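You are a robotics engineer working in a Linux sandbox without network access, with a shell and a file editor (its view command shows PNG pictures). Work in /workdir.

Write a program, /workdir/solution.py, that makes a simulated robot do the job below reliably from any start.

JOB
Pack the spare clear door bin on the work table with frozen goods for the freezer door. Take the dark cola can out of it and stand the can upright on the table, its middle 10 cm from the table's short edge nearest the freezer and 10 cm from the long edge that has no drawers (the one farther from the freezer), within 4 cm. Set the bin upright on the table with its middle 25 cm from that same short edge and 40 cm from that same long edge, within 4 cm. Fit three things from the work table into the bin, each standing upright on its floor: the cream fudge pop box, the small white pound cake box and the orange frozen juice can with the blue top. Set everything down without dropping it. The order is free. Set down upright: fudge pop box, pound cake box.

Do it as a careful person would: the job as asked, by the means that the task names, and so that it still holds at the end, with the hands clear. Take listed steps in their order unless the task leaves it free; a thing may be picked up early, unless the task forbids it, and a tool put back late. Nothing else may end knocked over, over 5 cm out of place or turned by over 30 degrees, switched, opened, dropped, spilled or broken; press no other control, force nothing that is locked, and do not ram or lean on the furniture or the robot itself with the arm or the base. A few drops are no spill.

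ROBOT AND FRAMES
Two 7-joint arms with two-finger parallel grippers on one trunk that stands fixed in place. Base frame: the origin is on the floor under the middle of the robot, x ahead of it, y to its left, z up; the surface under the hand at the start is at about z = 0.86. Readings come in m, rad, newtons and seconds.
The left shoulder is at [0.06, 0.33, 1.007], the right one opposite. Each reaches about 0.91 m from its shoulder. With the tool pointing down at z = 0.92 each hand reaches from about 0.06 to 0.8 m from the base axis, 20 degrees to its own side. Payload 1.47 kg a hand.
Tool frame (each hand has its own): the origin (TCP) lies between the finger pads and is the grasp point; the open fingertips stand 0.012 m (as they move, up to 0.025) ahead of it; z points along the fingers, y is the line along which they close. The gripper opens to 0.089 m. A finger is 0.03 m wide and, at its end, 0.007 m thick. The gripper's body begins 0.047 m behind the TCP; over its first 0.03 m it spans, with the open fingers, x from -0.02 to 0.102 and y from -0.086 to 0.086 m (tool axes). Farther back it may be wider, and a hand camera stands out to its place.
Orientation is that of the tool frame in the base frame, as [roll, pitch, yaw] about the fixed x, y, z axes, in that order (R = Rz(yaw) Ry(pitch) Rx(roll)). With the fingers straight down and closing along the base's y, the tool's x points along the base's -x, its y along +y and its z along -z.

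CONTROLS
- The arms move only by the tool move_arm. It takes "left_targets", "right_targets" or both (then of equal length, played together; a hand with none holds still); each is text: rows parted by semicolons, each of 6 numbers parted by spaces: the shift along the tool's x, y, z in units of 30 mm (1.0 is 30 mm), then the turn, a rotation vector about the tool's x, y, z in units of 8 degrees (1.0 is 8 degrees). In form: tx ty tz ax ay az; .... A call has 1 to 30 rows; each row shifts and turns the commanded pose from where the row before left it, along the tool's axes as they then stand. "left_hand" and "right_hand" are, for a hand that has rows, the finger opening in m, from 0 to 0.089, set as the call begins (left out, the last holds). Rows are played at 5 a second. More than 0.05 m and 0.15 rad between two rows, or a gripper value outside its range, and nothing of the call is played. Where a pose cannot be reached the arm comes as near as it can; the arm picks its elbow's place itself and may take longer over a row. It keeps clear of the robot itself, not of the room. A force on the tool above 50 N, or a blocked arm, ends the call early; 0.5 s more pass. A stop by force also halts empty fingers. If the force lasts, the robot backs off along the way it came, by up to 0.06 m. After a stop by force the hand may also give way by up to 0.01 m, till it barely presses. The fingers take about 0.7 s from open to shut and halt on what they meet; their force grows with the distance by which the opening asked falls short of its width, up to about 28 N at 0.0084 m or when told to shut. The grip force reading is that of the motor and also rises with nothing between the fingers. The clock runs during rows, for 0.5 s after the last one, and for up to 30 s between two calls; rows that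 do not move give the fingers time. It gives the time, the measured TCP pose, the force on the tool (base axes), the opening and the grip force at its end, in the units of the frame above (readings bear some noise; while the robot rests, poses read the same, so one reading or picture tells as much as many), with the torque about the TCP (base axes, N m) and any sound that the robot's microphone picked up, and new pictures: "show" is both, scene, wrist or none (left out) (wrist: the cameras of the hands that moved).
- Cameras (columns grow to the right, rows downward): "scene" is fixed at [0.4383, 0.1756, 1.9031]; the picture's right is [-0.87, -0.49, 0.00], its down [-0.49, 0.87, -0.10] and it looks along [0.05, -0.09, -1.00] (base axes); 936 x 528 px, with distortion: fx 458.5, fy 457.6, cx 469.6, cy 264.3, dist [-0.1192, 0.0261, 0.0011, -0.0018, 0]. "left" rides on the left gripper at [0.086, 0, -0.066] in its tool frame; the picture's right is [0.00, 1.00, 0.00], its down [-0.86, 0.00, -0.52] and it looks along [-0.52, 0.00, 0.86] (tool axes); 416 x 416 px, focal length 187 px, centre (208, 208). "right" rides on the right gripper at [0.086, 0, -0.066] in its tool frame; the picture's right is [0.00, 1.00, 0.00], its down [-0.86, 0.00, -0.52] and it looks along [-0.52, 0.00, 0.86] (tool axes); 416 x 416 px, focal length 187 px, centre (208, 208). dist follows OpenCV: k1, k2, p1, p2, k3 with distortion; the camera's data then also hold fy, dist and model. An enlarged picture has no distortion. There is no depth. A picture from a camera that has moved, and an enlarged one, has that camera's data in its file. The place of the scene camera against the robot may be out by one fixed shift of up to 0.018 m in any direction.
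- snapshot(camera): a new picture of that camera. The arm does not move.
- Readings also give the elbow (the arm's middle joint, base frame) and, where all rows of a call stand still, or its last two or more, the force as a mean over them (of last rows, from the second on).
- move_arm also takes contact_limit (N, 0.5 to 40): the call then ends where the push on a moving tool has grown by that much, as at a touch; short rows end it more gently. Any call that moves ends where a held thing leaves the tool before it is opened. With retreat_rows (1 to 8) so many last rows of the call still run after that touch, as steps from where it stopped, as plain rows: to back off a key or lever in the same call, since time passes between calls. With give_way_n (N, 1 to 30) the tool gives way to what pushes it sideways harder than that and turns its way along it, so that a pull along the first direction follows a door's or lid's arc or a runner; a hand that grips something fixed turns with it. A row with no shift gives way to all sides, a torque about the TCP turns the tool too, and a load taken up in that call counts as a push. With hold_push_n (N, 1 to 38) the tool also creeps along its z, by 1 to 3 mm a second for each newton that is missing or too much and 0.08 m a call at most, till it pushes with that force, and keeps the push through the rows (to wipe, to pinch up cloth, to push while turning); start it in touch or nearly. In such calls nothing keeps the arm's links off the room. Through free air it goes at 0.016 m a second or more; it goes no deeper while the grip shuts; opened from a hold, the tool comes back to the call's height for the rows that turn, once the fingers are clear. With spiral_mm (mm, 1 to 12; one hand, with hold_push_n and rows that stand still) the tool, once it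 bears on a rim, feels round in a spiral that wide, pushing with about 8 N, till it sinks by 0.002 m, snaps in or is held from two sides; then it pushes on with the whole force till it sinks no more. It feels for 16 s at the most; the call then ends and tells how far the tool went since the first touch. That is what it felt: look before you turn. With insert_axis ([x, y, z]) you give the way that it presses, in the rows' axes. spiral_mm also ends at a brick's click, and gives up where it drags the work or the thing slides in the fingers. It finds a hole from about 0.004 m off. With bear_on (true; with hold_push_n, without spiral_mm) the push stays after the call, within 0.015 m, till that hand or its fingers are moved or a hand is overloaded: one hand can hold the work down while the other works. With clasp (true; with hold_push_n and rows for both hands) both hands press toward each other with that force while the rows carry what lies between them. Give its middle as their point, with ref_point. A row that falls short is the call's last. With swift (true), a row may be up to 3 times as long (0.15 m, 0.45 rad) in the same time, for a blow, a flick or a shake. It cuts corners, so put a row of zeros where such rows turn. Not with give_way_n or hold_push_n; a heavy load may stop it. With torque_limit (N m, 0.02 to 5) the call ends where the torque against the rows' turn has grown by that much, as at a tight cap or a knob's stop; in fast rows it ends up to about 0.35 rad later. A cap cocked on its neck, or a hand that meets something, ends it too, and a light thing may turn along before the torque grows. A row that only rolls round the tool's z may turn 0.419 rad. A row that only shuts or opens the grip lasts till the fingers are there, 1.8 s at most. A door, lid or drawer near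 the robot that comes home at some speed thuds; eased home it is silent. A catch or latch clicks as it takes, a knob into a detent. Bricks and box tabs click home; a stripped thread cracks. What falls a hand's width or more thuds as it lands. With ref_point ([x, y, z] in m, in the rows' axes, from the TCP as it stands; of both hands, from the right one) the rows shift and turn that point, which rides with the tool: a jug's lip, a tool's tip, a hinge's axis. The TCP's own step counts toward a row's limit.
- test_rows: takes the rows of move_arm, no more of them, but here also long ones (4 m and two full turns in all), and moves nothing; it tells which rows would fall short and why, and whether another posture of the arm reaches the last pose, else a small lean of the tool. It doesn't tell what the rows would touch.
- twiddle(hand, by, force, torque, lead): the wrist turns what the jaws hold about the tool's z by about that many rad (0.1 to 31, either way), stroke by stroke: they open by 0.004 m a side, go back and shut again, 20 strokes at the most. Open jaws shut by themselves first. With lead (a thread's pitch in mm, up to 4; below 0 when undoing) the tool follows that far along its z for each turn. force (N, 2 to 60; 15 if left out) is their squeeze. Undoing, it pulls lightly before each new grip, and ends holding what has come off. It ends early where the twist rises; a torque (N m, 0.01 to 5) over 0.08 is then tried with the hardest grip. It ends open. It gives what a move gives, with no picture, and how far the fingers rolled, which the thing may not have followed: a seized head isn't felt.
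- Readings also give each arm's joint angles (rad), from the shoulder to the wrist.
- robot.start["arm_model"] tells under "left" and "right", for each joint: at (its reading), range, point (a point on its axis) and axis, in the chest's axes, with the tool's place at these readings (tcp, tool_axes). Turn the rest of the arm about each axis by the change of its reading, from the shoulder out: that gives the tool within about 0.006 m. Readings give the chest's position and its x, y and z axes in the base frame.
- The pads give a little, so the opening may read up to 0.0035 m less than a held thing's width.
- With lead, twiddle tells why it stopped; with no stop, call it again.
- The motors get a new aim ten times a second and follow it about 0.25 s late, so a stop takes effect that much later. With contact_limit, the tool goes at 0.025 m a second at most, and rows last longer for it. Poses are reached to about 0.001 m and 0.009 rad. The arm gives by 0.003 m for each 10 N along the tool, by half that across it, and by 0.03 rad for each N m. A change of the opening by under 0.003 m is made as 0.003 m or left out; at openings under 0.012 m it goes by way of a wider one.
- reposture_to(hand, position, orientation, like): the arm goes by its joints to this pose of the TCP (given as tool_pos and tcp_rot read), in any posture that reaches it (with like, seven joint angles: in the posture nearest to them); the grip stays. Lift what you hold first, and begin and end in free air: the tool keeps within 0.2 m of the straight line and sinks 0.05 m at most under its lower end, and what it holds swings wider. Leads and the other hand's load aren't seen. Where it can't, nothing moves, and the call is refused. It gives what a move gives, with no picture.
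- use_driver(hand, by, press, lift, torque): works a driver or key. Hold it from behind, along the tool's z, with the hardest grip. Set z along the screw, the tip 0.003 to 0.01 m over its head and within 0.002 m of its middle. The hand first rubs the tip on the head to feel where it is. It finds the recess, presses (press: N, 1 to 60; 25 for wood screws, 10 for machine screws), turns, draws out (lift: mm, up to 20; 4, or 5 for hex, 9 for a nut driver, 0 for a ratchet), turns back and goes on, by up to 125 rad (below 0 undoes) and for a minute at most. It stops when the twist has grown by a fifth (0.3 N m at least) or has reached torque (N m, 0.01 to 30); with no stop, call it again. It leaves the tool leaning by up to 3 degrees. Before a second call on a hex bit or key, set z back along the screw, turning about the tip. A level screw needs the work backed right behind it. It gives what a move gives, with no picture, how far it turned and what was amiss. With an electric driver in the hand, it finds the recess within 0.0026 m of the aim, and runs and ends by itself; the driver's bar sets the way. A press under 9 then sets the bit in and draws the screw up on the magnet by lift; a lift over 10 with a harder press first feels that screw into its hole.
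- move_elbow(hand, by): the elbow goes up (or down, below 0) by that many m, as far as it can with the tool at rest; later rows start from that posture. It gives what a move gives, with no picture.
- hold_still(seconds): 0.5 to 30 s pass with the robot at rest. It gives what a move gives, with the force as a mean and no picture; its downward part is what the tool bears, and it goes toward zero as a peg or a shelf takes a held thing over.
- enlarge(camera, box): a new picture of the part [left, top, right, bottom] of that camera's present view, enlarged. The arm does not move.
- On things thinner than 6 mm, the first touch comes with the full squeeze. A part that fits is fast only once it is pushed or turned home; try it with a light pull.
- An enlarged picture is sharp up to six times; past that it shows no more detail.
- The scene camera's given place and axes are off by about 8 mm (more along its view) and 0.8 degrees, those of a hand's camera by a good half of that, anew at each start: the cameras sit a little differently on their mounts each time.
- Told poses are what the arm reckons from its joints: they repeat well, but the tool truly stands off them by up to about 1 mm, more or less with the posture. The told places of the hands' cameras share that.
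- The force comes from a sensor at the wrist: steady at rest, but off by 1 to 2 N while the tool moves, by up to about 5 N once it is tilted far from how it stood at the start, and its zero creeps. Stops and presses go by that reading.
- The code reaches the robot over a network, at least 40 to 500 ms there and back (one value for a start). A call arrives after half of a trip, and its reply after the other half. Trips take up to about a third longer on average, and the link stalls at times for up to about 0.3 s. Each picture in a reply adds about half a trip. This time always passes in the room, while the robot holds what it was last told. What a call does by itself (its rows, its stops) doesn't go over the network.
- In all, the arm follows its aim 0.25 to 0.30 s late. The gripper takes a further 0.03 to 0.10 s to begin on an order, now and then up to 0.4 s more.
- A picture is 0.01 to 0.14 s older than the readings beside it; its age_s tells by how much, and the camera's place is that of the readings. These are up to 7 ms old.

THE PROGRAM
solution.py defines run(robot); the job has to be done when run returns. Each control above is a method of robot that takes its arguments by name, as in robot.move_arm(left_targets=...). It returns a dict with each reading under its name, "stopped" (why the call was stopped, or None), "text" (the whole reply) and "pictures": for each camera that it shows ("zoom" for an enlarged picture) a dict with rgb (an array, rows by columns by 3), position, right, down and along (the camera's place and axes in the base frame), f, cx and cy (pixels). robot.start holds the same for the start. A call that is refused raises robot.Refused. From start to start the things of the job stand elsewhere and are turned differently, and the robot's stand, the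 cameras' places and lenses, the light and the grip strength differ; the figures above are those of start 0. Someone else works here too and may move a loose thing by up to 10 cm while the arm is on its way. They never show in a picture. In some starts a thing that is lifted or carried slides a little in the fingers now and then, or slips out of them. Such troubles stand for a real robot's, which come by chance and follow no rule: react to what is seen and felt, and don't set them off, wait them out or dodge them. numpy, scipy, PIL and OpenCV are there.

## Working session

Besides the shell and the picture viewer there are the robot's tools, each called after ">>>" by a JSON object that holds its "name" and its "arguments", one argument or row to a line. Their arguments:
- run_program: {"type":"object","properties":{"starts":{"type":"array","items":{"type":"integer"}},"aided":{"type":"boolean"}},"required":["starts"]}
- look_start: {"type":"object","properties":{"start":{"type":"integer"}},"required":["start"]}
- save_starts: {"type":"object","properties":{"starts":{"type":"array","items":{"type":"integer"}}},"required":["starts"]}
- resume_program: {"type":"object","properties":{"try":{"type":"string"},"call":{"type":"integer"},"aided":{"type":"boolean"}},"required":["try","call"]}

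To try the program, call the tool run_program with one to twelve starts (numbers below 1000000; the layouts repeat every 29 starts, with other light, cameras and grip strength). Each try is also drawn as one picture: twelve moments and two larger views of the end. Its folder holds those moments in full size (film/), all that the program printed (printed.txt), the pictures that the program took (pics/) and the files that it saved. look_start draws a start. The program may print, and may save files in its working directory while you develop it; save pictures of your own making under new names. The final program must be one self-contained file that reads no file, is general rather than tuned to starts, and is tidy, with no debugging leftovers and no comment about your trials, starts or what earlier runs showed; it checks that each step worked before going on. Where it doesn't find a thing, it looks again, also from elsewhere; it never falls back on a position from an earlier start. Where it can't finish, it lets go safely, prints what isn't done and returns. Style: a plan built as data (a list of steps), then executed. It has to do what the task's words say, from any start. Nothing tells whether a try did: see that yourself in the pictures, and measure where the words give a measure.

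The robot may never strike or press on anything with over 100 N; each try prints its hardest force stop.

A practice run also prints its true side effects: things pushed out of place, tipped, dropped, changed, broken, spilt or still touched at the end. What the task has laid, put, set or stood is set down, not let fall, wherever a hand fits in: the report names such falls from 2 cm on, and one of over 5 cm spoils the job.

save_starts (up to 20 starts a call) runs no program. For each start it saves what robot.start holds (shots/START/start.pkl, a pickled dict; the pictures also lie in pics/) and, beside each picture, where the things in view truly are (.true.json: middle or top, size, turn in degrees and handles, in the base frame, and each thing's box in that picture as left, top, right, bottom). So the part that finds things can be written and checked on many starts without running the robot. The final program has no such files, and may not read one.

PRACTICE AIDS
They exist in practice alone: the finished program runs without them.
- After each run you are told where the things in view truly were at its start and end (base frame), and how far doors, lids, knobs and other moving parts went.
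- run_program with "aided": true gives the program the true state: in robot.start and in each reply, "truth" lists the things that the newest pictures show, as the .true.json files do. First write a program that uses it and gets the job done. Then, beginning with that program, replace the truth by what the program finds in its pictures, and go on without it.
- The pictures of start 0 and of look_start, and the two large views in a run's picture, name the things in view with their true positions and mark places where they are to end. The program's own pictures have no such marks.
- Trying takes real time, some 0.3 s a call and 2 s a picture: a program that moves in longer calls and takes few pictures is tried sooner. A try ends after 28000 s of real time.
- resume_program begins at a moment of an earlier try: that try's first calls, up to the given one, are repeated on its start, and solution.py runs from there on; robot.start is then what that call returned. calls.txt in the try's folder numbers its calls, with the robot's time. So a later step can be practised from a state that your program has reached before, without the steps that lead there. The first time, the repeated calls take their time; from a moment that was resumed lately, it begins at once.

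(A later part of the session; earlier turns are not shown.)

```bash
cd /workdir && ls && wc -l src/*.py && cat src/10_head.py src/20_arm.py src/30_shapes.py
```

```text
build.sh
dev
pics
runs
shots
solution.py
src
start0
truth.py
  116 src/10_head.py
  169 src/20_arm.py
  336 src/30_shapes.py
  302 src/40_vision.py
   22 src/45_eye.py
  171 src/50_bench.py
  161 src/60_plan.py
  251 src/70_work.py
  133 src/80_job.py
 1661 total
"""Pack the freezer's spare door bin.

The hand cameras are calibrated on the grain of the table top, the things are
found by fitting their shapes to the pictures, and the steps of PLAN are
carried out one by one, each checked by sight and touch before the next.

A thing's place is a 4 x 4 frame.  A hand's pose is (x, y, z, yaw, tilt): the
fingers close along a level line, turned by yaw, and lean about it by tilt.
"""
from collections import Counter
from dataclasses import dataclass, field, replace
from functools import lru_cache
from itertools import chain, combinations, islice, product

import cv2
import numpy as np
from scipy import ndimage
from scipy.optimize import least_squares
from scipy.spatial.transform import Rotation

PI = np.pi
UP = np.array([0.0, 0.0, 1.0])


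class Setback(Exception):
    """A step went wrong in a way that a fresh attempt may mend."""


# ------------------------------------------------------------------ geometry

def turn(vector):
    """The rotation matrix of a rotation vector."""
    return cv2.Rodrigues(np.array(vector, float))[0]


def frame(position=(0, 0, 0), axes=np.eye(3)):
    result = np.eye(4)
    result[:3, :3], result[:3, 3] = axes, position
    return result


def outward(place, points):
    """Points given in a frame, seen from outside it."""
    return points @ place[:3, :3].T + place[:3, 3]


def inward(place, points):
    """Points seen from within a frame."""
    return (points - place[:3, 3]) @ place[:3, :3]


def wrap(angle, period=2 * PI):
    return (angle + period / 2) % period - period / 2


def heading(vector):
    return np.arctan2(vector[..., 1], vector[..., 0])


def unit(vectors):
    return vectors / np.maximum(np.linalg.norm(vectors, axis=-1, keepdims=True), 1e-9)


def turned(place, vector):
    """A frame, turned where it stands by a rotation vector."""
    return frame(place[:3, 3], turn(vector) @ place[:3, :3])


def levelled(place, up):
    """A frame, turned the least so that a direction in it points straight up."""
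    for _ in range(3):
        place = turned(place, np.cross(place[:3, :3] @ up, UP))
    return place


def lattice(*ranges):
    """All combinations of the values given for each coordinate."""
    return np.stack(np.meshgrid(*ranges, indexing='ij'), -1)


def tool_axes(poses):
    """The tool's axes, as columns, for one hand pose or many."""
    yaw, tilt = poses[..., 3], poses[..., 4]
    cy, sy, ct, st = np.cos(yaw), np.sin(yaw), np.cos(tilt), np.sin(tilt)
    return np.stack([np.stack([-cy * ct, -sy * ct, -st], -1),
                     np.stack([-sy, cy, 0 * yaw], -1),
                     np.stack([cy * st, sy * st, -ct], -1)], -1)


def tool_frame(pose):
    return frame(pose[:3], tool_axes(pose))


def hand_pose(tool):
    """The hand pose nearest to a tool frame."""
    return np.r_[tool[:3, 3], heading(tool[:3, 1]) - PI / 2,
                 np.arctan2(-tool[2, 0], -tool[2, 2])]


def raised(pose, by):
    return pose + np.array([0, 0, by, 0, 0])


def backed(pose, by):
    """A pose drawn back along the fingers."""
    return pose - np.r_[by * tool_axes(pose)[:, 2], 0, 0]


def trace(waypoints, step=0.02, swing=0.12):
    """Poses at short intervals along straight legs."""
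    poses = [waypoints[0]]
    for a, b in zip(waypoints, waypoints[1:]):
        count = max(np.linalg.norm((b - a)[:3]) / step, np.linalg.norm((b - a)[3:]) / swing)
        poses.extend(np.linspace(a, b, int(count) + 2)[1:])
    return np.array(poses)


# ---------------------------------------------------------------------- arms

OPEN = 0.089
RELEASE = 0.009
FINGER_STEP = 0.0032


class Arm:
    """One arm: its readings, its reach and its moves."""

    def __init__(self, robot, side, clearance):
        """clearance tells how far points are from what the forearm has to keep off."""
        self.robot, self.side, self.clearance, self.reply = robot, side, clearance, robot.start
        model = robot.start['arm_model'][side]
        chest = np.array(robot.start['chest position'])
        self.rest_angles, self.limits = np.array(model['at']), np.array(model['range'])
        self.points, self.axes = np.array(model['point']) + chest, unit(np.array(model['axis']))
        self.rest_tool = frame(np.array(model['tcp']) + chest, np.array(model['tool_axes']).T)
        self.shoulder = self.points[0]
        self.sense = np.sign(self.axes[0, 2])
        self.outside = np.sign(self.shoulder[1])
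        self.aim = self.tool

    def reading(self, name):
        return np.array(self.reply[f'{self.side}_{name}'], float)

    @property
    def tool(self):
        axes = Rotation.from_euler('xyz', self.reading('tcp_rot')).as_matrix()
        return frame(self.reading('tool_pos'), axes)

    @property
    def pose(self):
        return self.unwound(hand_pose(self.aim))

    @property
    def opening(self):
        return float(self.reading('gripper_width'))

    def unwound(self, pose):
        """The same pose or poses, with the yaw counted as the last joint can reach it."""
        pose, middle = pose.copy(), heading(pose[..., :3] - self.shoulder) + PI
        pose[..., 3] = middle + wrap(pose[..., 3] - middle)
        return pose

    def chain(self, angles):
        """Tool places and axes, joint points and joint axes for rows of joint angles."""
        axes, shift = np.tile(np.eye(3), (len(angles), 1, 1)), np.zeros((len(angles), 3))
        points, lines = [], []
        for point, line, by in zip(self.points, self.axes, (angles - self.rest_angles).T):
            points.append(axes @ point + shift)
            lines.append(axes @ line)
            axes = axes @ Rotation.from_rotvec(by[:, None] * line).as_matrix()
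            shift = points[-1] - axes @ point
        return (axes @ self.rest_tool[:3, 3] + shift, axes @ self.rest_tool[:3, :3],
                np.stack(points, 1), np.stack(lines, 1))

    def postures(self, poses):
        """Elbow-up joint angles for hand poses, and the room (rad) that each posture has.

        The room ends at the joints' limits, at a straight elbow or wrist, and
        where the forearm comes close to something.
        """
        bearing = heading(poses[:, :3] - self.shoulder)
        angles = np.tile([0, 0, 0, 1.5, 0, 1.4, 0], (len(poses), 1))
        angles[:, 0] = self.sense * bearing
        angles[:, 6] = -self.sense * (poses[:, 3] - bearing - PI)
        wanted = tool_axes(poses)
        for _ in range(25):
            place, axes, points, lines = self.chain(angles)
            twist = Rotation.from_matrix(wanted @ axes.transpose(0, 2, 1)).as_rotvec()
            error = np.concatenate([poses[:, :3] - place, 0.3 * twist], 1)
            if np.abs(error).max() < 2e-4:
                break
            rates = np.concatenate([np.cross(lines, place[:, None] - points), 0.3 * lines], 2)
            rates[:, 2] = 0
            damped = rates.transpose(0, 2, 1) @ rates + 2e-4 * np.eye(6)
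            change = (rates @ np.linalg.solve(damped, error[..., None]))[..., 0]
            angles += change / np.maximum(1, np.abs(change).max(1, keepdims=True) / 0.4)
        forearm = np.linspace(points[:, 3], points[:, 5], 6)
        rooms = [np.minimum(angles - self.limits[:, 0], self.limits[:, 1] - angles).min(1) - 0.15,
                 angles[:, 3] - 0.7, abs(angles[:, 5]) - 0.15, 5 * (self.clearance(forearm).min(0) - 0.115)]
        return angles, np.where(np.abs(error).max(1) < 1e-3, np.min(rooms, 0), -1)

    def reaches(self, waypoints):
        return self.postures(trace(waypoints, 0.06, 0.4))[1].min() > 0

    def strain(self, pose):
        """How awkward a pose is: far out, leaning, or with the wrist wound far round."""
        out = pose[:3] - self.shoulder
        return np.hypot(*out[:2]) + 0.7 * abs(pose[4]) + 0.02 * (pose[3] - heading(out) - PI) ** 2

    def joints(self, pose):
        return self.chain(self.postures(pose[None])[0])[2][0]

    def outline(self, pose):
        """Convex solids round the hand and the forearm in a pose."""
        forearm = np.vstack([joint + ring(0.07, 0) for joint in self.joints(pose)])
        return [outward(tool_frame(pose), gripper_points(OPEN)), forearm]

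    def call(self, control, **arguments):
        self.reply = getattr(self.robot, control)(**arguments)
        return self.reply['stopped']

    def play(self, frames, opening=None, **options):
        """Lead the tool through frames; tell why it was stopped, if it was."""
        if opening is not None:
            options[f'{self.side}_hand'] = float(np.clip(opening, 0, OPEN))
        for first in range(0, len(frames), 30):
            rows = []
            for goal in frames[first:first + 30]:
                move = np.linalg.inv(self.aim) @ goal
                spin = Rotation.from_matrix(move[:3, :3]).as_rotvec(degrees=True)
                rows.append(' '.join(f'{v:.5f}' for v in np.r_[move[:3, 3] / 0.03, spin / 8]))
                self.aim = goal
            stopped = self.call('move_arm', **{f'{self.side}_targets': '; '.join(rows)}, **options)
            if stopped or np.linalg.norm(self.tool[:3, 3] - self.aim[:3, 3]) > 0.008:
                self.aim = self.tool
                return stopped or 'the arm fell short'
        return None

    def glide(self, waypoints, step=0.04, **options):
        """Follow straight legs, easing into and out of each."""
        frames, a = [], self.pose
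        for b in waypoints:
            rows = max(np.linalg.norm((b - a)[:3]) / step, np.linalg.norm((b - a)[3:]) / 0.13)
            speed = np.r_[0.4, np.ones(max(0, int(np.ceil(rows - 0.8)))), 0.4]
            frames += [tool_frame(a + (b - a) * s) for s in np.cumsum(speed) / speed.sum()]
            a = b
        return self.play(frames, **options)

    def go(self, *waypoints, **options):
        """Move through free air, and leave the elbow up."""
        stopped = self.glide(waypoints, **options)
        if np.linalg.norm(self.reading('elbow') - self.joints(self.pose)[3]) > 0.05:
            self.raise_elbow()
        if stopped:
            raise Setback(f'{self.side} arm: {stopped}')

    def feel_to(self, pose, force, step=0.004):
        """Creep toward a pose; tell whether something stopped the tool."""
        frames = [tool_frame(p) for p in trace([self.pose, pose], step, 0.03)[1:]]
        return self.play(frames, contact_limit=force) is not None

    def set_fingers(self, opening):
        self.play([self.aim], opening)

    def squeeze(self, openings):
        """Shut the fingers step by step, so that they never strike, and give them time to settle."""
        for opening in (*openings, None):
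            self.set_fingers(opening)

    def holds(self, width):
        return max(width - 0.02, 0.0012) < self.opening < width + 0.005 and self.reading('grip_force') > 1.5

    def raise_elbow(self):
        self.call('move_elbow', hand=self.side, by=0.2)

    def swing_to(self, pose):
        """Go by the joints into the elbow-up posture of a pose."""
        angles = self.postures(pose[None])[0][0]
        orientation = Rotation.from_matrix(tool_axes(pose)).as_euler('xyz')
        stopped = self.call('reposture_to', hand=self.side, position=pose[:3].tolist(),
                            orientation=orientation.tolist(), like=angles.tolist())
        self.aim = self.tool if stopped else tool_frame(pose)
        if stopped:
            raise Setback(f'{self.side} arm: {stopped}')


# -------------------------------------------------------------------- shapes

def block(low, high):
    """The corners of an axis-aligned block."""
    return np.array(list(product(*zip(low, high))), float)


def ring(radius, z, count=24):
    angles = np.arange(count) * 2 * PI / count
    return np.c_[radius * np.cos(angles), radius * np.sin(angles), np.full(count, z)]


def box_distance(points, half):
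    beyond = np.abs(points) - half
    return np.linalg.norm(np.maximum(beyond, 0), axis=-1) + np.minimum(beyond.max(-1), 0)


def cut_up(segments, length=0.02):
    """Long segments as several short ones."""
    pieces = []
    for a, b in segments:
        ends = np.linspace(a, b, int(np.linalg.norm(b - a) / length) + 2)
        pieces += zip(ends, ends[1:])
    return np.array(pieces).reshape(-1, 2, 3)


def finger_reach(opening):
    """How far the fingertips stand ahead of the grasp point."""
    return 0.025 - 0.013 * (opening / OPEN) ** 3


def finger_blocks(opening):
    """The fingers and their links as (low, high) blocks in the tool frame."""
    pad, tip, knee = opening / 2, finger_reach(opening), 0.058 + 0.32 * opening
    finger = [((-0.015, pad, tip - 0.012), (0.015, pad + 0.007, tip)),
              ((-0.015, pad, tip - 0.045), (0.015, pad + 0.013, tip - 0.012)),
              ((-0.012, pad, tip - 0.066), (0.012, pad + 0.032, tip - 0.045)),
              ((-0.010, pad + 0.015, tip - 0.095), (0.010, knee, tip - 0.066))]
    mirrored = [((a[0], -b[1], a[2]), (b[0], -a[1], b[2])) for a, b in finger]
    return finger + mirrored


def block_skin(low, high, pitch):
    """Points all over the surface of a block."""
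    counts = np.ceil((np.subtract(high, low)) / pitch).astype(int) + 1
    points = lattice(*map(np.linspace, low, high, counts)).reshape(-1, 3)
    return points[((points == low) | (points == high)).any(1)]


# The gripper's body, its camera with the bracket, and the wrist, in the tool frame.
HAND_BLOCKS = [((-0.025, -0.052, -0.09), (0.025, 0.052, -0.046)), ((0.078, -0.014, -0.1), (0.112, 0.014, -0.063)),
               ((-0.06, -0.018, -0.125), (0.078, 0.018, -0.088)), ((-0.045, -0.05, -0.27), (0.045, 0.05, -0.125))]
HAND_BULK = np.vstack([block_skin(*part, pitch) for part, pitch in zip(HAND_BLOCKS, (0.014, 0.02, 0.025, 0.04))])


@lru_cache
def gripper_points(opening):
    fingers = [block_skin(low, high, 0.012) for low, high in finger_blocks(opening)]
    return np.vstack(fingers + [HAND_BULK])


ALL_YAWS = np.arange(16) * PI / 8
TILTS = np.array([0, 0.2, -0.2, 0.35, -0.35, 0.5, -0.5, 0.65, -0.65, 0.8, -0.8, 0.95, -0.95])
DEPTHS = (0.036, 0.028, 0.019, 0.01, 0.002)
STANDING = np.eye(3)
ON_SIDE = turn([0, PI / 2, 0])
ON_FACE = turn([0, 0, PI / 2]) @ turn([PI / 2, 0, 0])


@dataclass
class Patch:
    """How a level part of a thing looks from above: a cue, weighted over the part's area."""
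    cue: str
    height: float
    region: callable
    weight: float


def oblong(half_x, half_y, middle_x=0.0):
    return lambda x, y: (abs(x - middle_x) < half_x) & (abs(y) < half_y)


def border(half_x, half_y, width=0.012):
    inner, outer = oblong(half_x, half_y), oblong(half_x + width, half_y + width)
    return lambda x, y: outer(x, y) & ~inner(x, y)


def annulus(inner, outer):
    return lambda x, y: (np.hypot(x, y) >= inner) & (np.hypot(x, y) < outer)


@dataclass(eq=False)
class Thing:
    """A solid with its frame at its middle and z toward its top."""
    name: str
    size: tuple
    place: np.ndarray = field(default=None, init=False)
    least_support = 0.45
    symmetry = None  # the turn about z after which it looks the same; None if it is round

    @property
    def half(self):
        return np.array(self.size) / 2

    @property
    def upright(self):
        return self.place[2, 2] > 0.97

    @property
    def resting_side(self):
        return self.side_up(self.place)

    def side_up(self, place):
        """The direction in its frame that will point up when it has settled from a given place."""
        up = place[2, :3]
        if self.symmetry is None and abs(up[2]) < 0.7:
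            return unit(up * [1, 1, 0])
        return np.sign(up) * (abs(up) == abs(up).max())

    def rest_height(self, up):
        """How high the frame lies over what the thing rests on, with that direction in it up."""
        return -(self.corners @ up).min()

    def distance(self, points):
        """Signed distance to the surface, for points in the thing's frame."""
        return box_distance(points, self.half)

    def twins(self):
        """The turns that leave its shape as it is."""
        return [turn(angle * UP) for angle in np.arange(0, 2 * PI - 0.01, self.symmetry or PI / 90)]

    def move_to(self, place):
        """Take a new place: of those that look alike, the one that is turned least."""
        if self.place is not None:
            twins = [place @ frame(axes=twin) for twin in self.twins()]
            place = max(twins, key=lambda twin: (twin * self.place)[:3, :3].sum())
        self.place = place

    def bites(self, width):
        """The openings to ask, one after the other, of fingers that meet it at a given width."""
        return [max(width + 0.005, 0.013), 0.0]

    def pinched(self, tool, opening):
        """Its shape between the fingers."""
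        return self

    def solids(self):
        """Convex parts that together fill the thing where it now is."""
        return [outward(self.place, self.corners)]

    def grips(self, up):
        """Hand poses from which the thing can be turned that way up, each with the width met and a cost."""
        toward = unit(UP + self.place[:3, :3] @ up)
        top = (outward(self.place, self.corners) @ toward).max() - self.place[:3, 3] @ toward
        for (yaw, width), tilt in product(self.pinches(), TILTS):
            poses = [np.r_[self.place[:3, 3] + max(top - depth, 0) * toward, yaw, tilt] for depth in DEPTHS]
            for pose, depth in zip(poses, DEPTHS):
                bulk = inward(self.place, outward(tool_frame(pose), HAND_BULK))
                if self.distance(bulk).min() > 0.009:
                    yield pose, width, 20 * max(0.028 - depth, 0) + 3 * abs(depth - 0.028)

    def edges(self, view, place):
        """The outline and the borders of the faces in sight, as short segments."""
        eye = inward(place, view.position)
        pixels = view.project(outward(place, self.corners)).astype(np.float32)
        loops = [cv2.convexHull(pixels, returnPoints=False)[:, 0]]
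        loops += [face for face, normal in self.faces
                  if unit(eye - self.corners[face].mean(0)) @ normal > 0.15]
        pairs = {tuple(sorted(pair)) for loop in loops for pair in zip(loop, np.roll(loop, 1))}
        return cut_up(self.corners[np.array(sorted(pairs))]), None


class Carton(Thing):
    symmetry = PI

    def __init__(self, name, size, give):
        """give: the share of its width by which a safe but sure grip squeezes it."""
        super().__init__(name, size)
        self.give = give
        self.corners = block(-self.half, self.half)
        loops = ([0, 1, 3, 2], [4, 5, 7, 6], [0, 1, 5, 4], [2, 3, 7, 6], [0, 2, 6, 4], [1, 3, 7, 5])
        self.faces = [(loop, unit(self.corners[loop].mean(0))) for loop in loops]
        self.skin = block_skin(-self.half, self.half, 0.018)

    def twins(self):
        return [STANDING] + [turn(PI * axis) for axis in np.eye(3)]

    def bites(self, width):
        return np.arange(width * (1 - self.give) - 0.0015, width + 0.004, FINGER_STEP)[::-1]

    def pinched(self, tool, opening):
        size = np.array(self.size)
        size[np.abs(tool[:3, 1] @ self.place[:3, :3]).argmax()] = opening + 0.0005
        return Carton(self.name, size, self.give)

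    def pinches(self):
        """The yaws at which the fingers can close on two faces, with the width between these."""
        for axis, width in zip(self.place[:3, :2].T, self.size):
            if abs(axis[2]) < 0.3 and width < OPEN - 0.01:
                yield from ((heading(axis) + side * PI / 2, width) for side in (1, -1))

    def looks(self):
        """For each way of resting: the axes, the span of yaws that differ, and the patches."""
        for axes in (STANDING, ON_SIDE, ON_FACE):
            x, y, z = np.abs(axes) @ self.half
            yield axes, PI, [Patch('pale', 2 * z, oblong(x, y), 0.5),
                             Patch('pale', 2 * z, border(x, y), -0.5)]


class Can(Thing):
    def __init__(self, name, profile, standing, lying):
        """profile: (radius, height) from the foot up; standing and lying: its patches."""
        radii, heights = np.array(profile).T
        super().__init__(name, (2 * radii.max(), 2 * radii.max(), heights[-1]))
        self.standing, self.lying = standing, lying
        self.corners = np.vstack([ring(r, z - self.half[2]) for r, z in profile])
        index = np.arange(len(self.corners)).reshape(len(profile), -1)
        self.faces = [(index[0], -UP), (index[-1], UP)]
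        self.skin = np.vstack([ring(self.half[0], z * self.half[2]) for z in np.linspace(-1, 1, 6)])

    def pinches(self):
        yaws = ALL_YAWS if self.upright else heading(self.place[:3, 2]) + np.array([0, PI])
        return [(yaw, self.size[0]) for yaw in yaws]

    def looks(self):
        yield STANDING, 0.05, self.standing
        yield ON_SIDE, 2 * PI, self.lying

    def distance(self, points):
        flat = np.stack([np.linalg.norm(points[..., :2], axis=-1), points[..., 2]], -1)
        return box_distance(flat, self.half[1:])


class Bin(Thing):
    """The door bin.  Its frame lies under the middle of its floor, x toward the lipped front."""
    FLOOR, BACK_HEIGHT, FRONT_HEIGHT, WALL = 0.003, 0.096, 0.072, 0.0025
    INNER_WALLS = (-0.064, 0.059)
    least_support = 0.3
    symmetry = 2 * PI
    # Half of the wall, from the back round to the front: foot (x, y), rim (x, y, z), lip width.
    HALF_WALL = np.array([(-60.5, 0, -64.3, 0, 96, 0), (-60.5, 102, -64.3, 102, 96, 0),
                          (-57.8, 108, -60.8, 111, 96, 0), (-51, 110.5, -52, 114.5, 96, 0),
                          (-38, 110.5, -38, 114.5, 96, 0), (-10, 110.5, -10, 114, 73, 0),
                          (11, 125.5, 10, 129, 72, 0), (12, 125.5, 11, 129, 72, 16),
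                          (40, 125.5, 40, 129, 72, 16), (52, 120.5, 54, 123, 72, 13),
                          (56.5, 109, 59, 109, 72, 9.5), (56.5, 0, 59, 0, 72, 9.5)]) / 1000

    def __init__(self, name):
        super().__init__(name, (0.138, 0.296, 0.096))
        wall = np.vstack([self.HALF_WALL, self.HALF_WALL[-2::-1] * [1, -1, 1, -1, 1, 1]])
        self.foot = np.c_[wall[:, :2], np.full(len(wall), self.FLOOR)]
        steps = unit(np.diff(self.foot, axis=0))
        along = unit(np.vstack([steps[-1:] + steps[:1], steps[:-1] + steps[1:], steps[-1:] + steps[:1]]))
        out, rim = np.cross(UP, along), wall[:, 2:5]
        self.lines = np.stack([self.foot, self.foot + self.WALL * out - self.FLOOR * UP,
                               rim, rim + (self.WALL + wall[:, 5:]) * out], 1)
        self.pieces = np.stack([cut for a, b in zip(self.lines, self.lines[1:])
                                for ends in [np.linspace(a, b, int(np.linalg.norm(b[0] - a[0]) / 0.02) + 2)]
                                for cut in zip(ends, ends[1:])])
        self.pieces = self.pieces[np.linalg.norm(self.pieces[:, 0, 0] - self.pieces[:, 1, 0], axis=1) > 0.005]
        self.corners = self.lines.reshape(-1, 3)
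        self.skin = self.pieces[:, 0, 1::2].reshape(-1, 3)

    def rest_height(self, up):
        return 0.0

    def offset(self, x, y):
        """How far places lie outside the floor's outline."""
        half = self.HALF_WALL[:, :2]
        point = np.stack([x, abs(y)], -1)[..., None, :] - half[:-1]
        leg = np.diff(half, axis=0)
        share = np.clip((point * leg).sum(-1) / (leg * leg).sum(-1), 0, 1)
        gap = np.linalg.norm(point - share[..., None] * leg, axis=-1).min(-1)
        within = (x > half[0, 0]) & (x < half[-1, 0]) & (abs(y) < np.interp(x, *half[1:-1].T))
        return np.where(within, -gap, gap)

    def looks(self):
        def band(low, high):
            return lambda x, y: (self.offset(x, y) > low) & (self.offset(x, y) < high)

        def lip(x, y):
            return band(0.003, 0.015)(x, y) & (x > 0.012)

        def back(x, y):
            return band(0.001, 0.007)(x, y) & (x < -0.035)
        yield STANDING, 2 * PI, [
            Patch('ridge', 0.012, band(-0.002, 0.004), 0.3), Patch('ridge', 0.04, band(-0.001, 0.005), 0.3),
            Patch('ridge', 0.07, lip, 0.25), Patch('ridge', 0.09, back, 0.15),
            Patch('ridge', 0.04, band(0.025, 0.04), -0.15)]

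    def distance(self, points):
        """Distance to the walls, as seen from above."""
        offset = self.offset(points[..., 0], points[..., 1])
        return np.maximum(0.003 - offset, offset - 0.022)

    def solids(self):
        return outward(self.place, self.pieces[:, :, 2:].reshape(-1, 4, 3))

    def grips(self, up):
        """Pinches of the middle of the back wall, which has no lip."""
        point = outward(self.place, np.array([self.INNER_WALLS[0] - self.WALL / 2, 0, self.BACK_HEIGHT - 0.012]))
        for side, tilt in product((1, -1), TILTS[:5]):
            yield np.r_[point, heading(self.place[:3, 0]) + side * PI / 2, tilt], self.WALL, 0.0

    def edges(self, view, place):
        """Both borders of each piece of wall as it is seen, and the side on which the wall lies."""
        pixels = view.project(outward(place, self.pieces))
        along = unit(pixels[:, 1, 0] - pixels[:, 0, 0])
        across = (pixels.mean(1) * np.c_[-along[:, 1], along[:, 0]][:, None]).sum(-1)
        index = np.arange(len(across))
        segments = [self.pieces[index, :, pick] for pick in (across.argmin(1), across.argmax(1))]
        return np.concatenate(segments), np.repeat([1, -1], len(index))


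def make_things():
    return {
        'bin': Bin('door bin'),
        'juice': Can('frozen juice can', [(0.031, 0), (0.032, 0.095), (0.032, 0.111)],
                     [Patch('blue', 0.111, annulus(0, 0.032), 0.6),
                      Patch('blue', 0.111, annulus(0.034, 0.046), -0.4)],
                     [Patch('blue', 0.055, oblong(0.007, 0.024, 0.048), 0.5),
                      Patch('blue', 0.055, oblong(0.012, 0.024, 0.026), -0.15),
                      Patch('pale', 0.058, oblong(0.028, 0.02, -0.027), 0.3),
                      Patch('bare', 0.031, border(0.058, 0.035), 0.1)]),
        'cola': Can('cola can', [(0.026, 0), (0.0325, 0.008), (0.0325, 0.095), (0.0275, 0.115)],
                    [Patch('metal', 0.113, annulus(0, 0.025), 0.45),
                     Patch('brown', 0.104, annulus(0.028, 0.034), 0.55),
                     Patch('metal', 0.113, annulus(0.03, 0.04), -0.15)],
                    [Patch('brown', 0.058, oblong(0.008, 0.022, 0.044), 0.3),
                     Patch('brown', 0.06, oblong(0.055, 0.024), 0.4),
                     Patch('bare', 0.033, border(0.06, 0.037), 0.3)]),
        'fudge': Carton('fudge pop box', (0.19, 0.05, 0.125), give=0.068),
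        'cake': Carton('pound cake box', (0.075, 0.05, 0.125), give=0.16),
    }
```

```bash
cd /workdir && cat src/40_vision.py src/45_eye.py
```

```text
# -------------------------------------------------------------------- vision

TABLE_Z = 0.86
SEARCH_AREA = ((0.14, 1.1), (-0.46, 0.72))
# Mixes of the three colours, each relative to the wood's: brightness, haze and redness.
# Haze is blind to the wood's grain and shows clear plastic.
COLOUR_MIX = np.array([[0.3, 0.35, 0.35], [0, -2.5, 2.05], [1.2, -1.2, 0]], np.float32)


def ramp(values, low, high):
    return np.clip((values - low) / (high - low), 0, 1)


class View:
    """A picture of a hand camera, with its geometry and its colour cues."""

    def __init__(self, picture, tool, opening, mount, wood=None):
        self.focal = picture['f']
        self.centre = np.array([picture['cx'], picture['cy']]) - 0.5
        axes = np.array([picture['right'], picture['down'], picture['along']]).T
        self.told = frame(picture['position'], Rotation.from_matrix(axes).as_matrix())
        self.tool, self.opening = tool, opening
        self.set_mount(mount)
        self.rgb = picture['rgb'].astype(np.float32) + 10
        self.open_view = self.blank(1)
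        for part in finger_blocks(opening) + HAND_BLOCKS[:1]:
            self.paint(self.open_view, outward(tool, block(*part)), 0, margin=0.035 * self.focal)
        smooth = cv2.GaussianBlur(self.rgb, (0, 0), 0.7)
        self.wood = self.wood_colour(smooth) if wood is None else wood
        self.colour = smooth / self.wood
        self.cues = self.colour_cues()

    def set_mount(self, mount):
        """mount: how far the camera is shifted and turned from where it is said to be."""
        self.place = self.told @ frame(mount[:3], turn(mount[3:]))
        self.position = self.place[:3, 3]

    def hide_hand(self, tool, opening):
        """Leave out what the other hand may hide."""
        for part in finger_blocks(opening) + HAND_BLOCKS:
            self.paint(self.open_view, outward(tool, block(*part)), 0, margin=1)

    def blank(self, value):
        return np.full(self.rgb.shape[:2], value, np.float32)

    def wood_colour(self, smooth):
        red, green, blue = smooth[self.open_view > 0].T
        woody = (red > 1.15 * blue) & (red < 2.1 * blue) & (green > 0.75 * red) & (red > green) & (green > 80)
        if woody.sum() < 200:
            return np.array([215, 190, 140], np.float32)
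        return np.median([red[woody], green[woody], blue[woody]], axis=1)

    def colour_cues(self):
        """Maps from 0 to 1 that tell how much each pixel looks like each kind of surface."""
        red, green, blue = np.moveaxis(np.log(self.colour), -1, 0)
        haze, cool = 0.82 * blue - green, blue - (red + green) / 2
        capped = np.clip(haze, -0.05, 0.2)
        width = int(self.focal / 14) * 2 + 1
        ridge = capped - cv2.blur(cv2.erode(capped, np.ones((5, 5))), (width, width))
        is_blue = ramp(blue - red, 0.62, 0.82) * ramp(blue, -0.2, 0.05)
        bare = ramp(-cool, -0.17, -0.1) * ramp(cool, -0.3, -0.2) * ramp(green, -0.9, -0.6)
        floor = ramp(cool, 0.25, 0.35) * ramp(-green, 0.1, 0.3) * (1 - is_blue)
        bare *= ramp(-abs(red - green), -0.2, -0.12)
        glare = ramp(cool, 0.25, 0.2) * ramp(cool, 0.0, 0.05) * ramp(green, -0.3, -0.2)
        return {'pale': ramp(cool, 0.04, 0.14) * ramp(green, -0.45, -0.2) * ramp(red - blue, -0.7, -0.55),
                'blue': is_blue,
                'brown': ramp(-green, 0.45, 0.8) * ramp(red - green, 0.0, 0.12) * ramp(green - red, -0.65, -0.5),
                'metal': ramp(haze, 0.08, 0.18) * ramp(green, -1.5, -1.1) * ramp(red - green, 0.12, 0.02) * (1 - is_blue),
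                'bare': bare,
                'ridge': ramp(ridge, 0.0, 0.06) * ramp(-haze, -0.4, -0.3),
                'empty': np.max([bare, glare, floor], axis=0)}

    def project(self, points):
        local = inward(self.place, points)
        return local[..., :2] / np.maximum(local[..., 2:], 1e-3) * self.focal + self.centre

    def on_level(self, pixels, z):
        """Where the rays through pixels meet a level plane."""
        rays = (pixels - self.centre) / self.focal @ self.place[:3, :2].T + self.place[:3, 2]
        return self.position + rays * (z - self.position[2]) / np.minimum(rays[..., 2:], -1e-3)

    def paint(self, image, points, value, margin=0):
        """Fill the outline of a convex solid."""
        hull = cv2.convexHull(np.clip(self.project(points), -5000, 5000).round().astype(np.int32))
        cv2.fillConvexPoly(image, hull, value)
        cv2.polylines(image, [hull], True, value, int(2 * margin) + 1)

    @staticmethod
    def read(image, pixels):
        """The image at a 2-D array of pixel places; 0 outside it."""
        pixels = np.clip(pixels, -99, 9999).astype(np.float32)
        return cv2.remap(image, pixels[..., 0], pixels[..., 1], cv2.INTER_LINEAR)

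    def sees(self, points, blockers=()):
        """Which points lie in the picture, hidden neither by the gripper nor by one of the blockers."""
        seen = self.read(self.open_view, self.project(points)[None])[0] > 0.99
        for thing in blockers:
            eye = inward(thing.place, self.position)
            rays = inward(thing.place, points) - eye + 1e-9
            a, b = (-thing.half - 0.002 - eye) / rays, (thing.half + 0.002 - eye) / rays
            enter, leave = np.minimum(a, b).max(1), np.maximum(a, b).min(1)
            seen &= (enter > leave) | (enter > 1) | (leave < 0)
        return seen


def level_grid(area, z, pitch):
    return lattice(np.arange(*area[0], pitch), np.arange(*area[1], pitch), [z])[:, :, 0]


def level_map(views, cue, grid):
    """What the views say of a cue on a level grid: from -1 (all deny it) to 1 (all show it)."""
    votes, voters = 0, 0.05
    for view in views:
        pixels, rays = view.project(grid), unit(view.position - grid)
        weight = view.read(view.open_view, pixels) * ramp(rays[..., 2], 0.3, 0.8)
        votes = votes + weight * (2 * view.read(view.cues[cue], pixels) - 1)
        voters = voters + weight
    return (votes / voters).astype(np.float32)


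def match_grain(first, second, grid, pitch, reach, half=18):
    """Patches of grain common to two level maps: their places in each, and how sharply they match."""
    (grain_a, whole_a), (grain_b, whole_b) = first, second
    edge, found = half + reach, []
    for i, j in product(*(range(edge, n - edge, 24) for n in grain_a.shape)):
        if not (whole_a[i, j] and whole_b[i, j]):
            continue
        score = cv2.matchTemplate(grain_b[i - edge:i + edge + 1, j - edge:j + edge + 1],
                                  grain_a[i - half:i + half + 1, j - half:j + half + 1],
                                  cv2.TM_CCOEFF_NORMED)
        k, m = np.unravel_index(score[1:-1, 1:-1].argmax(), (2 * reach - 1,) * 2)
        n = score[k:k + 3, m:m + 3].astype(float)
        skew = (n[2, 2] + n[0, 0] - n[0, 2] - n[2, 0]) / 4
        bend = -np.array([[n[2, 1] + n[0, 1] - 2 * n[1, 1], skew], [skew, n[1, 2] + n[1, 0] - 2 * n[1, 1]]])
        sharpness, directions = np.linalg.eigh(bend)
        if n[1, 1] < 0.6 or n[1, 1] < n.max() or sharpness[0] <= 0:
            continue
        rest = np.linalg.solve(bend, [(n[2, 1] - n[0, 1]) / 2, (n[1, 2] - n[1, 0]) / 2])
        shift = (np.array([k, m]) + 1 - reach + np.clip(rest, -1, 1)) * pitch
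        found.append((grid[i, j], grid[i, j] + [*shift, 0],
                      (directions * np.sqrt(sharpness / (1.02 - n[1, 1]))).T * 4 / pitch))
    return [np.array(column) for column in zip(*found)]


def calibrate(views_by_side):
    """The camera mounts under which all views agree on the grain of the table."""
    pitch, spread = 0.0015, np.tile([0.004] * 3 + [0.007] * 3, len(views_by_side))
    views = [view for group in views_by_side.values() for view in group]
    grid = level_grid(SEARCH_AREA, TABLE_Z, pitch)

    def apply(scaled):
        mounts = dict(zip(views_by_side, (scaled * spread).reshape(-1, 6)))
        for side, group in views_by_side.items():
            for view in group:
                view.set_mount(mounts[side])
        return mounts

    def grain(view):
        pixels = view.project(grid)
        shade = view.read(np.log(view.rgb.sum(2)), pixels)
        shade = cv2.GaussianBlur(shade, (0, 0), 0.8) - cv2.GaussianBlur(shade, (0, 0), 4)
        bare = view.read(cv2.blur(view.cues['bare'], (3, 3)) * view.open_view, pixels) > 0.5
        bare &= unit(view.position - grid)[..., 2] > 0.62
        return np.clip(shade, -0.05, 0.05) * bare, cv2.blur(bare.astype(np.float32), (37, 37)) > 0.96

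    def misfit(scaled):
        apply(scaled)
        gaps = [np.einsum('nij,nj->ni', weight, (a.on_level(in_a, TABLE_Z) - b.on_level(in_b, TABLE_Z))[:, :2])
                for a, b, in_a, in_b, weight in matches]
        return np.concatenate([gap.ravel() for gap in gaps] + [scaled / 2])

    scaled = np.zeros(len(spread))
    for reach, tolerances in ((14, (8, 3, 1)), (5, (1,)), (3, (1,))):
        apply(scaled)
        maps, matches = [grain(view) for view in views], []
        for (a, map_a), (b, map_b) in combinations(zip(views, maps), 2):
            found = match_grain(map_a, map_b, grid, pitch, reach)
            if found:
                matches.append((a, b, a.project(found[0]), b.project(found[1]), found[2]))
        for tolerance in tolerances:
            scaled = least_squares(misfit, scaled, loss='cauchy', f_scale=tolerance).x
    return apply(scaled)


def find_edges(view, segments, sides, reach):
    """For segments in space: the picture's normals, and offset (px) and strength of the edges near them."""
    ends = view.project(segments)
    along = unit(ends[:, 1] - ends[:, 0])
    normals = np.c_[-along[:, 1], along[:, 0]]
    reach = np.clip(reach * view.focal / inward(view.place, segments.mean(1))[:, 2], 1.5, 30)
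    offsets = np.arange(-2 * int(reach.max()) - 6, 2 * int(reach.max()) + 7) / 2
    profile = np.mean([view.read(view.colour, (ends[:, 0] * (1 - s) + ends[:, 1] * s)[:, None]
                                 + offsets[:, None] * normals[:, None])
                       for s in np.linspace(0.08, 0.92, 7)], axis=0)
    light = ndimage.uniform_filter1d(profile.mean(2), 17, axis=1)[:, 2:-2, None] + 0.1
    slope = (profile[:, 4:] - profile[:, :-4]) / light @ COLOUR_MIX.T
    if sides is None:
        strength = np.linalg.norm(slope, axis=2)
    else:
        strength = 2 * np.maximum(slope[..., 1] * sides[:, None], 0)
    before, here, after, offsets = strength[:, :-2], strength[:, 1:-1], strength[:, 2:], offsets[3:-3]
    merit = (here >= before) * (here > after) * np.sqrt(np.minimum(here, 0.4))
    merit *= np.exp(-(offsets / reach[:, None]) ** 2) * (abs(offsets) <= reach[:, None] + 1)
    best = np.arange(len(merit)), merit.argmax(1)
    rest = (after - before)[best] / np.maximum(4 * here - 2 * before - 2 * after, 1e-6)[best]
    return normals, offsets[best[1]] + np.clip(rest, -0.5, 0.5) / 2, here[best] * (merit[best] > 0)


ON_TABLE = np.array([0.01, 0.01, 0, 0, 0, 0.2])
IN_FINGERS = np.array([0.006, 0.0005, 0.006, 0.005, 0.06, 0.005])
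VIEW_PLAY = 0.0007


def fit(thing, views, place, freedom=ON_TABLE, axes=np.eye(3), blockers=()):
    """Move a thing's model until its edges lie on those in the views.

    freedom tells how far it may be expected to shift along and turn about the
    axes; each view may also be a little out of place.  Returns the place, the
    share of its edges found, and their number.
    """
    moved = np.zeros(6 + 3 * len(views))
    for reach in (0.008, 0.005, 0.003, 0.002, 0.0015):
        rates, gaps, scales, weights = [], [], [], []
        for view, play, pick in zip(views, moved[6:].reshape(-1, 3), np.eye(len(views))):
            segments, sides = thing.edges(view, place)
            segments = outward(place, segments) + VIEW_PLAY * play
            keep = view.sees(segments[:, 0], blockers) & view.sees(segments[:, 1], blockers)
            keep &= np.linalg.norm(np.diff(view.project(segments), axis=1)[:, 0], axis=1) > 1.5
            if not keep.any():
                continue
            segments, sides = segments[keep], None if sides is None else sides[keep]
            normals, offsets, strength = find_edges(view, segments, sides, reach)
            middles = segments.mean(1)
            local = inward(view.place, middles)
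            pull = np.c_[normals, -(normals * local[:, :2]).sum(1) / local[:, 2]] @ view.place[:3, :3].T
            twist, pixel = np.cross(middles - place[:3, 3], pull), local[:, 2] / view.focal
            rates.append(np.c_[np.c_[pull @ axes, twist @ axes] * freedom, np.kron(pick, pull) * VIEW_PLAY])
            gaps.append(offsets * pixel)
            scales.append(np.hypot(0.5 * pixel, 0.0004))
            weights.append(ramp(strength, 0.04, 0.2))
        if not rates:
            return place, 0.0, 0
        rates, gaps, scales, weights = map(np.concatenate, (rates, gaps, scales, weights))
        step = np.zeros_like(moved)
        for share in (1, 0.5, 0.3):
            slack = np.maximum(share * reach, scales)
            trust = weights / (1 + ((gaps - rates @ step) / slack) ** 2) ** 2 / (2 * scales) ** 2
            step = np.linalg.solve(rates.T * trust @ rates + np.eye(len(step)), rates.T @ (trust * gaps) - moved)
        moved += step
        shift, spin = (step[:6] * freedom).reshape(2, 3) @ axes.T
        place = turned(frame(shift) @ place, spin)
    found = ramp(weights, 0.1, 0.4) * (abs(gaps - rates @ step) < 1.6 * scales)
    return place, found.mean(), len(found)


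def guesses(thing, views, area, vacant, count=3, pitch=0.004):
    """The likeliest resting places of a thing, from its colours as seen from above: (score, place).

    vacant tells at which points of the table the thing may rest.
    """
    reach = int((np.hypot(*np.sort(thing.half)[1:]) + 0.03) / pitch)
    x, y = np.mgrid[-reach:reach + 1, -reach:reach + 1] * pitch
    area, inner = np.add(area, [-reach * pitch, reach * pitch]), (slice(reach, -reach),) * 2
    ground = level_grid(area, TABLE_Z, pitch)[inner]
    allowed, found = vacant(ground), []
    for axes, period, patches in thing.looks():
        maps = [level_map(views, patch.cue, level_grid(area, TABLE_Z + patch.height, pitch))
                for patch in patches]
        masks = [patch.region(x, y).astype(np.float32) for patch in patches]
        yaws, scores = np.arange(0, period - 0.01, PI / 36), []
        for yaw in yaws:
            spin = cv2.getRotationMatrix2D((reach, reach), np.degrees(yaw), 1)
            kernels = [cv2.warpAffine(mask, spin, mask.shape) for mask in masks]
            scores.append(sum(cv2.filter2D(cue_map, -1, kernel * (patch.weight / kernel.sum()))[inner]
                              for patch, cue_map, kernel in zip(patches, maps, kernels)))
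        scores = np.where(allowed, scores, -1)
        for _ in range(count):
            k, i, j = np.unravel_index(scores.argmax(), scores.shape)
            position = ground[i, j] + thing.rest_height(axes[2]) * UP
            found.append((scores[k, i, j], frame(position, turn(yaws[k] * UP) @ axes)))
            alike = abs(wrap(yaws - yaws[k], period)) < 0.3 * period
            scores[alike, max(i - 6, 0):i + 7, max(j - 6, 0):j + 7] = -1
    return [guess for guess in found if guess[0] > 0.05]


def print_on_end(carton, views, end, blockers):
    """How strongly the views show print on an end of a carton (above 0), or show it plain (below 0)."""
    x, y, z = carton.half
    face = lattice(np.arange(0.007 - x, x - 0.006, 0.002), np.arange(0.007 - y, y - 0.006, 0.002), [end * z])
    u, v, _ = face.reshape(-1, 3).T
    smooth = np.c_[np.ones_like(u), u, v, u * u, u * v, v * v]
    face, evidence = outward(carton.place, face.reshape(-1, 3)), 0
    for view in views:
        sight = view.position - face.mean(0)
        facing = unit(sight) @ carton.place[:3, 2] * end
        if facing > 0.3 and view.sees(face, blockers).all():
            shade = view.read(np.log(view.rgb.mean(2)), view.project(face)[None])[0]
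            ink = np.std(shade - smooth @ np.linalg.lstsq(smooth, shade)[0])
            washed_out = np.median(shade) > np.log(250)
            evidence += np.clip(ink - 0.045, 0 if washed_out else -0.03, 0.06) * facing / (sight @ sight)
    return evidence


class Camera:
    """The camera on one hand."""

    def __init__(self, arm):
        self.arm, self.mount, self.wide = arm, np.zeros(6), None

    def look(self):
        arm = self.arm
        picture = arm.robot.snapshot(camera=arm.side)['pictures'][arm.side]
        self.wide = View(picture, arm.tool, arm.opening, self.mount)
        return self.wide

    def look_closely(self, points):
        """An enlarged view of the part of the picture that holds the points."""
        arm, size = self.arm, self.wide.rgb.shape[0]
        pixels = self.wide.project(outward(self.wide.tool, inward(arm.tool, points)))
        side = np.clip(np.ptp(pixels, axis=0).max() + 16, size / 5, size)
        corner = np.clip((pixels.min(0) + pixels.max(0) - side) / 2, 0, size - side)
        reply = arm.robot.enlarge(camera=arm.side, box=[int(v) for v in (*corner, *(corner + side))])
        return View(reply['pictures']['zoom'], arm.tool, arm.opening, self.mount)
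```

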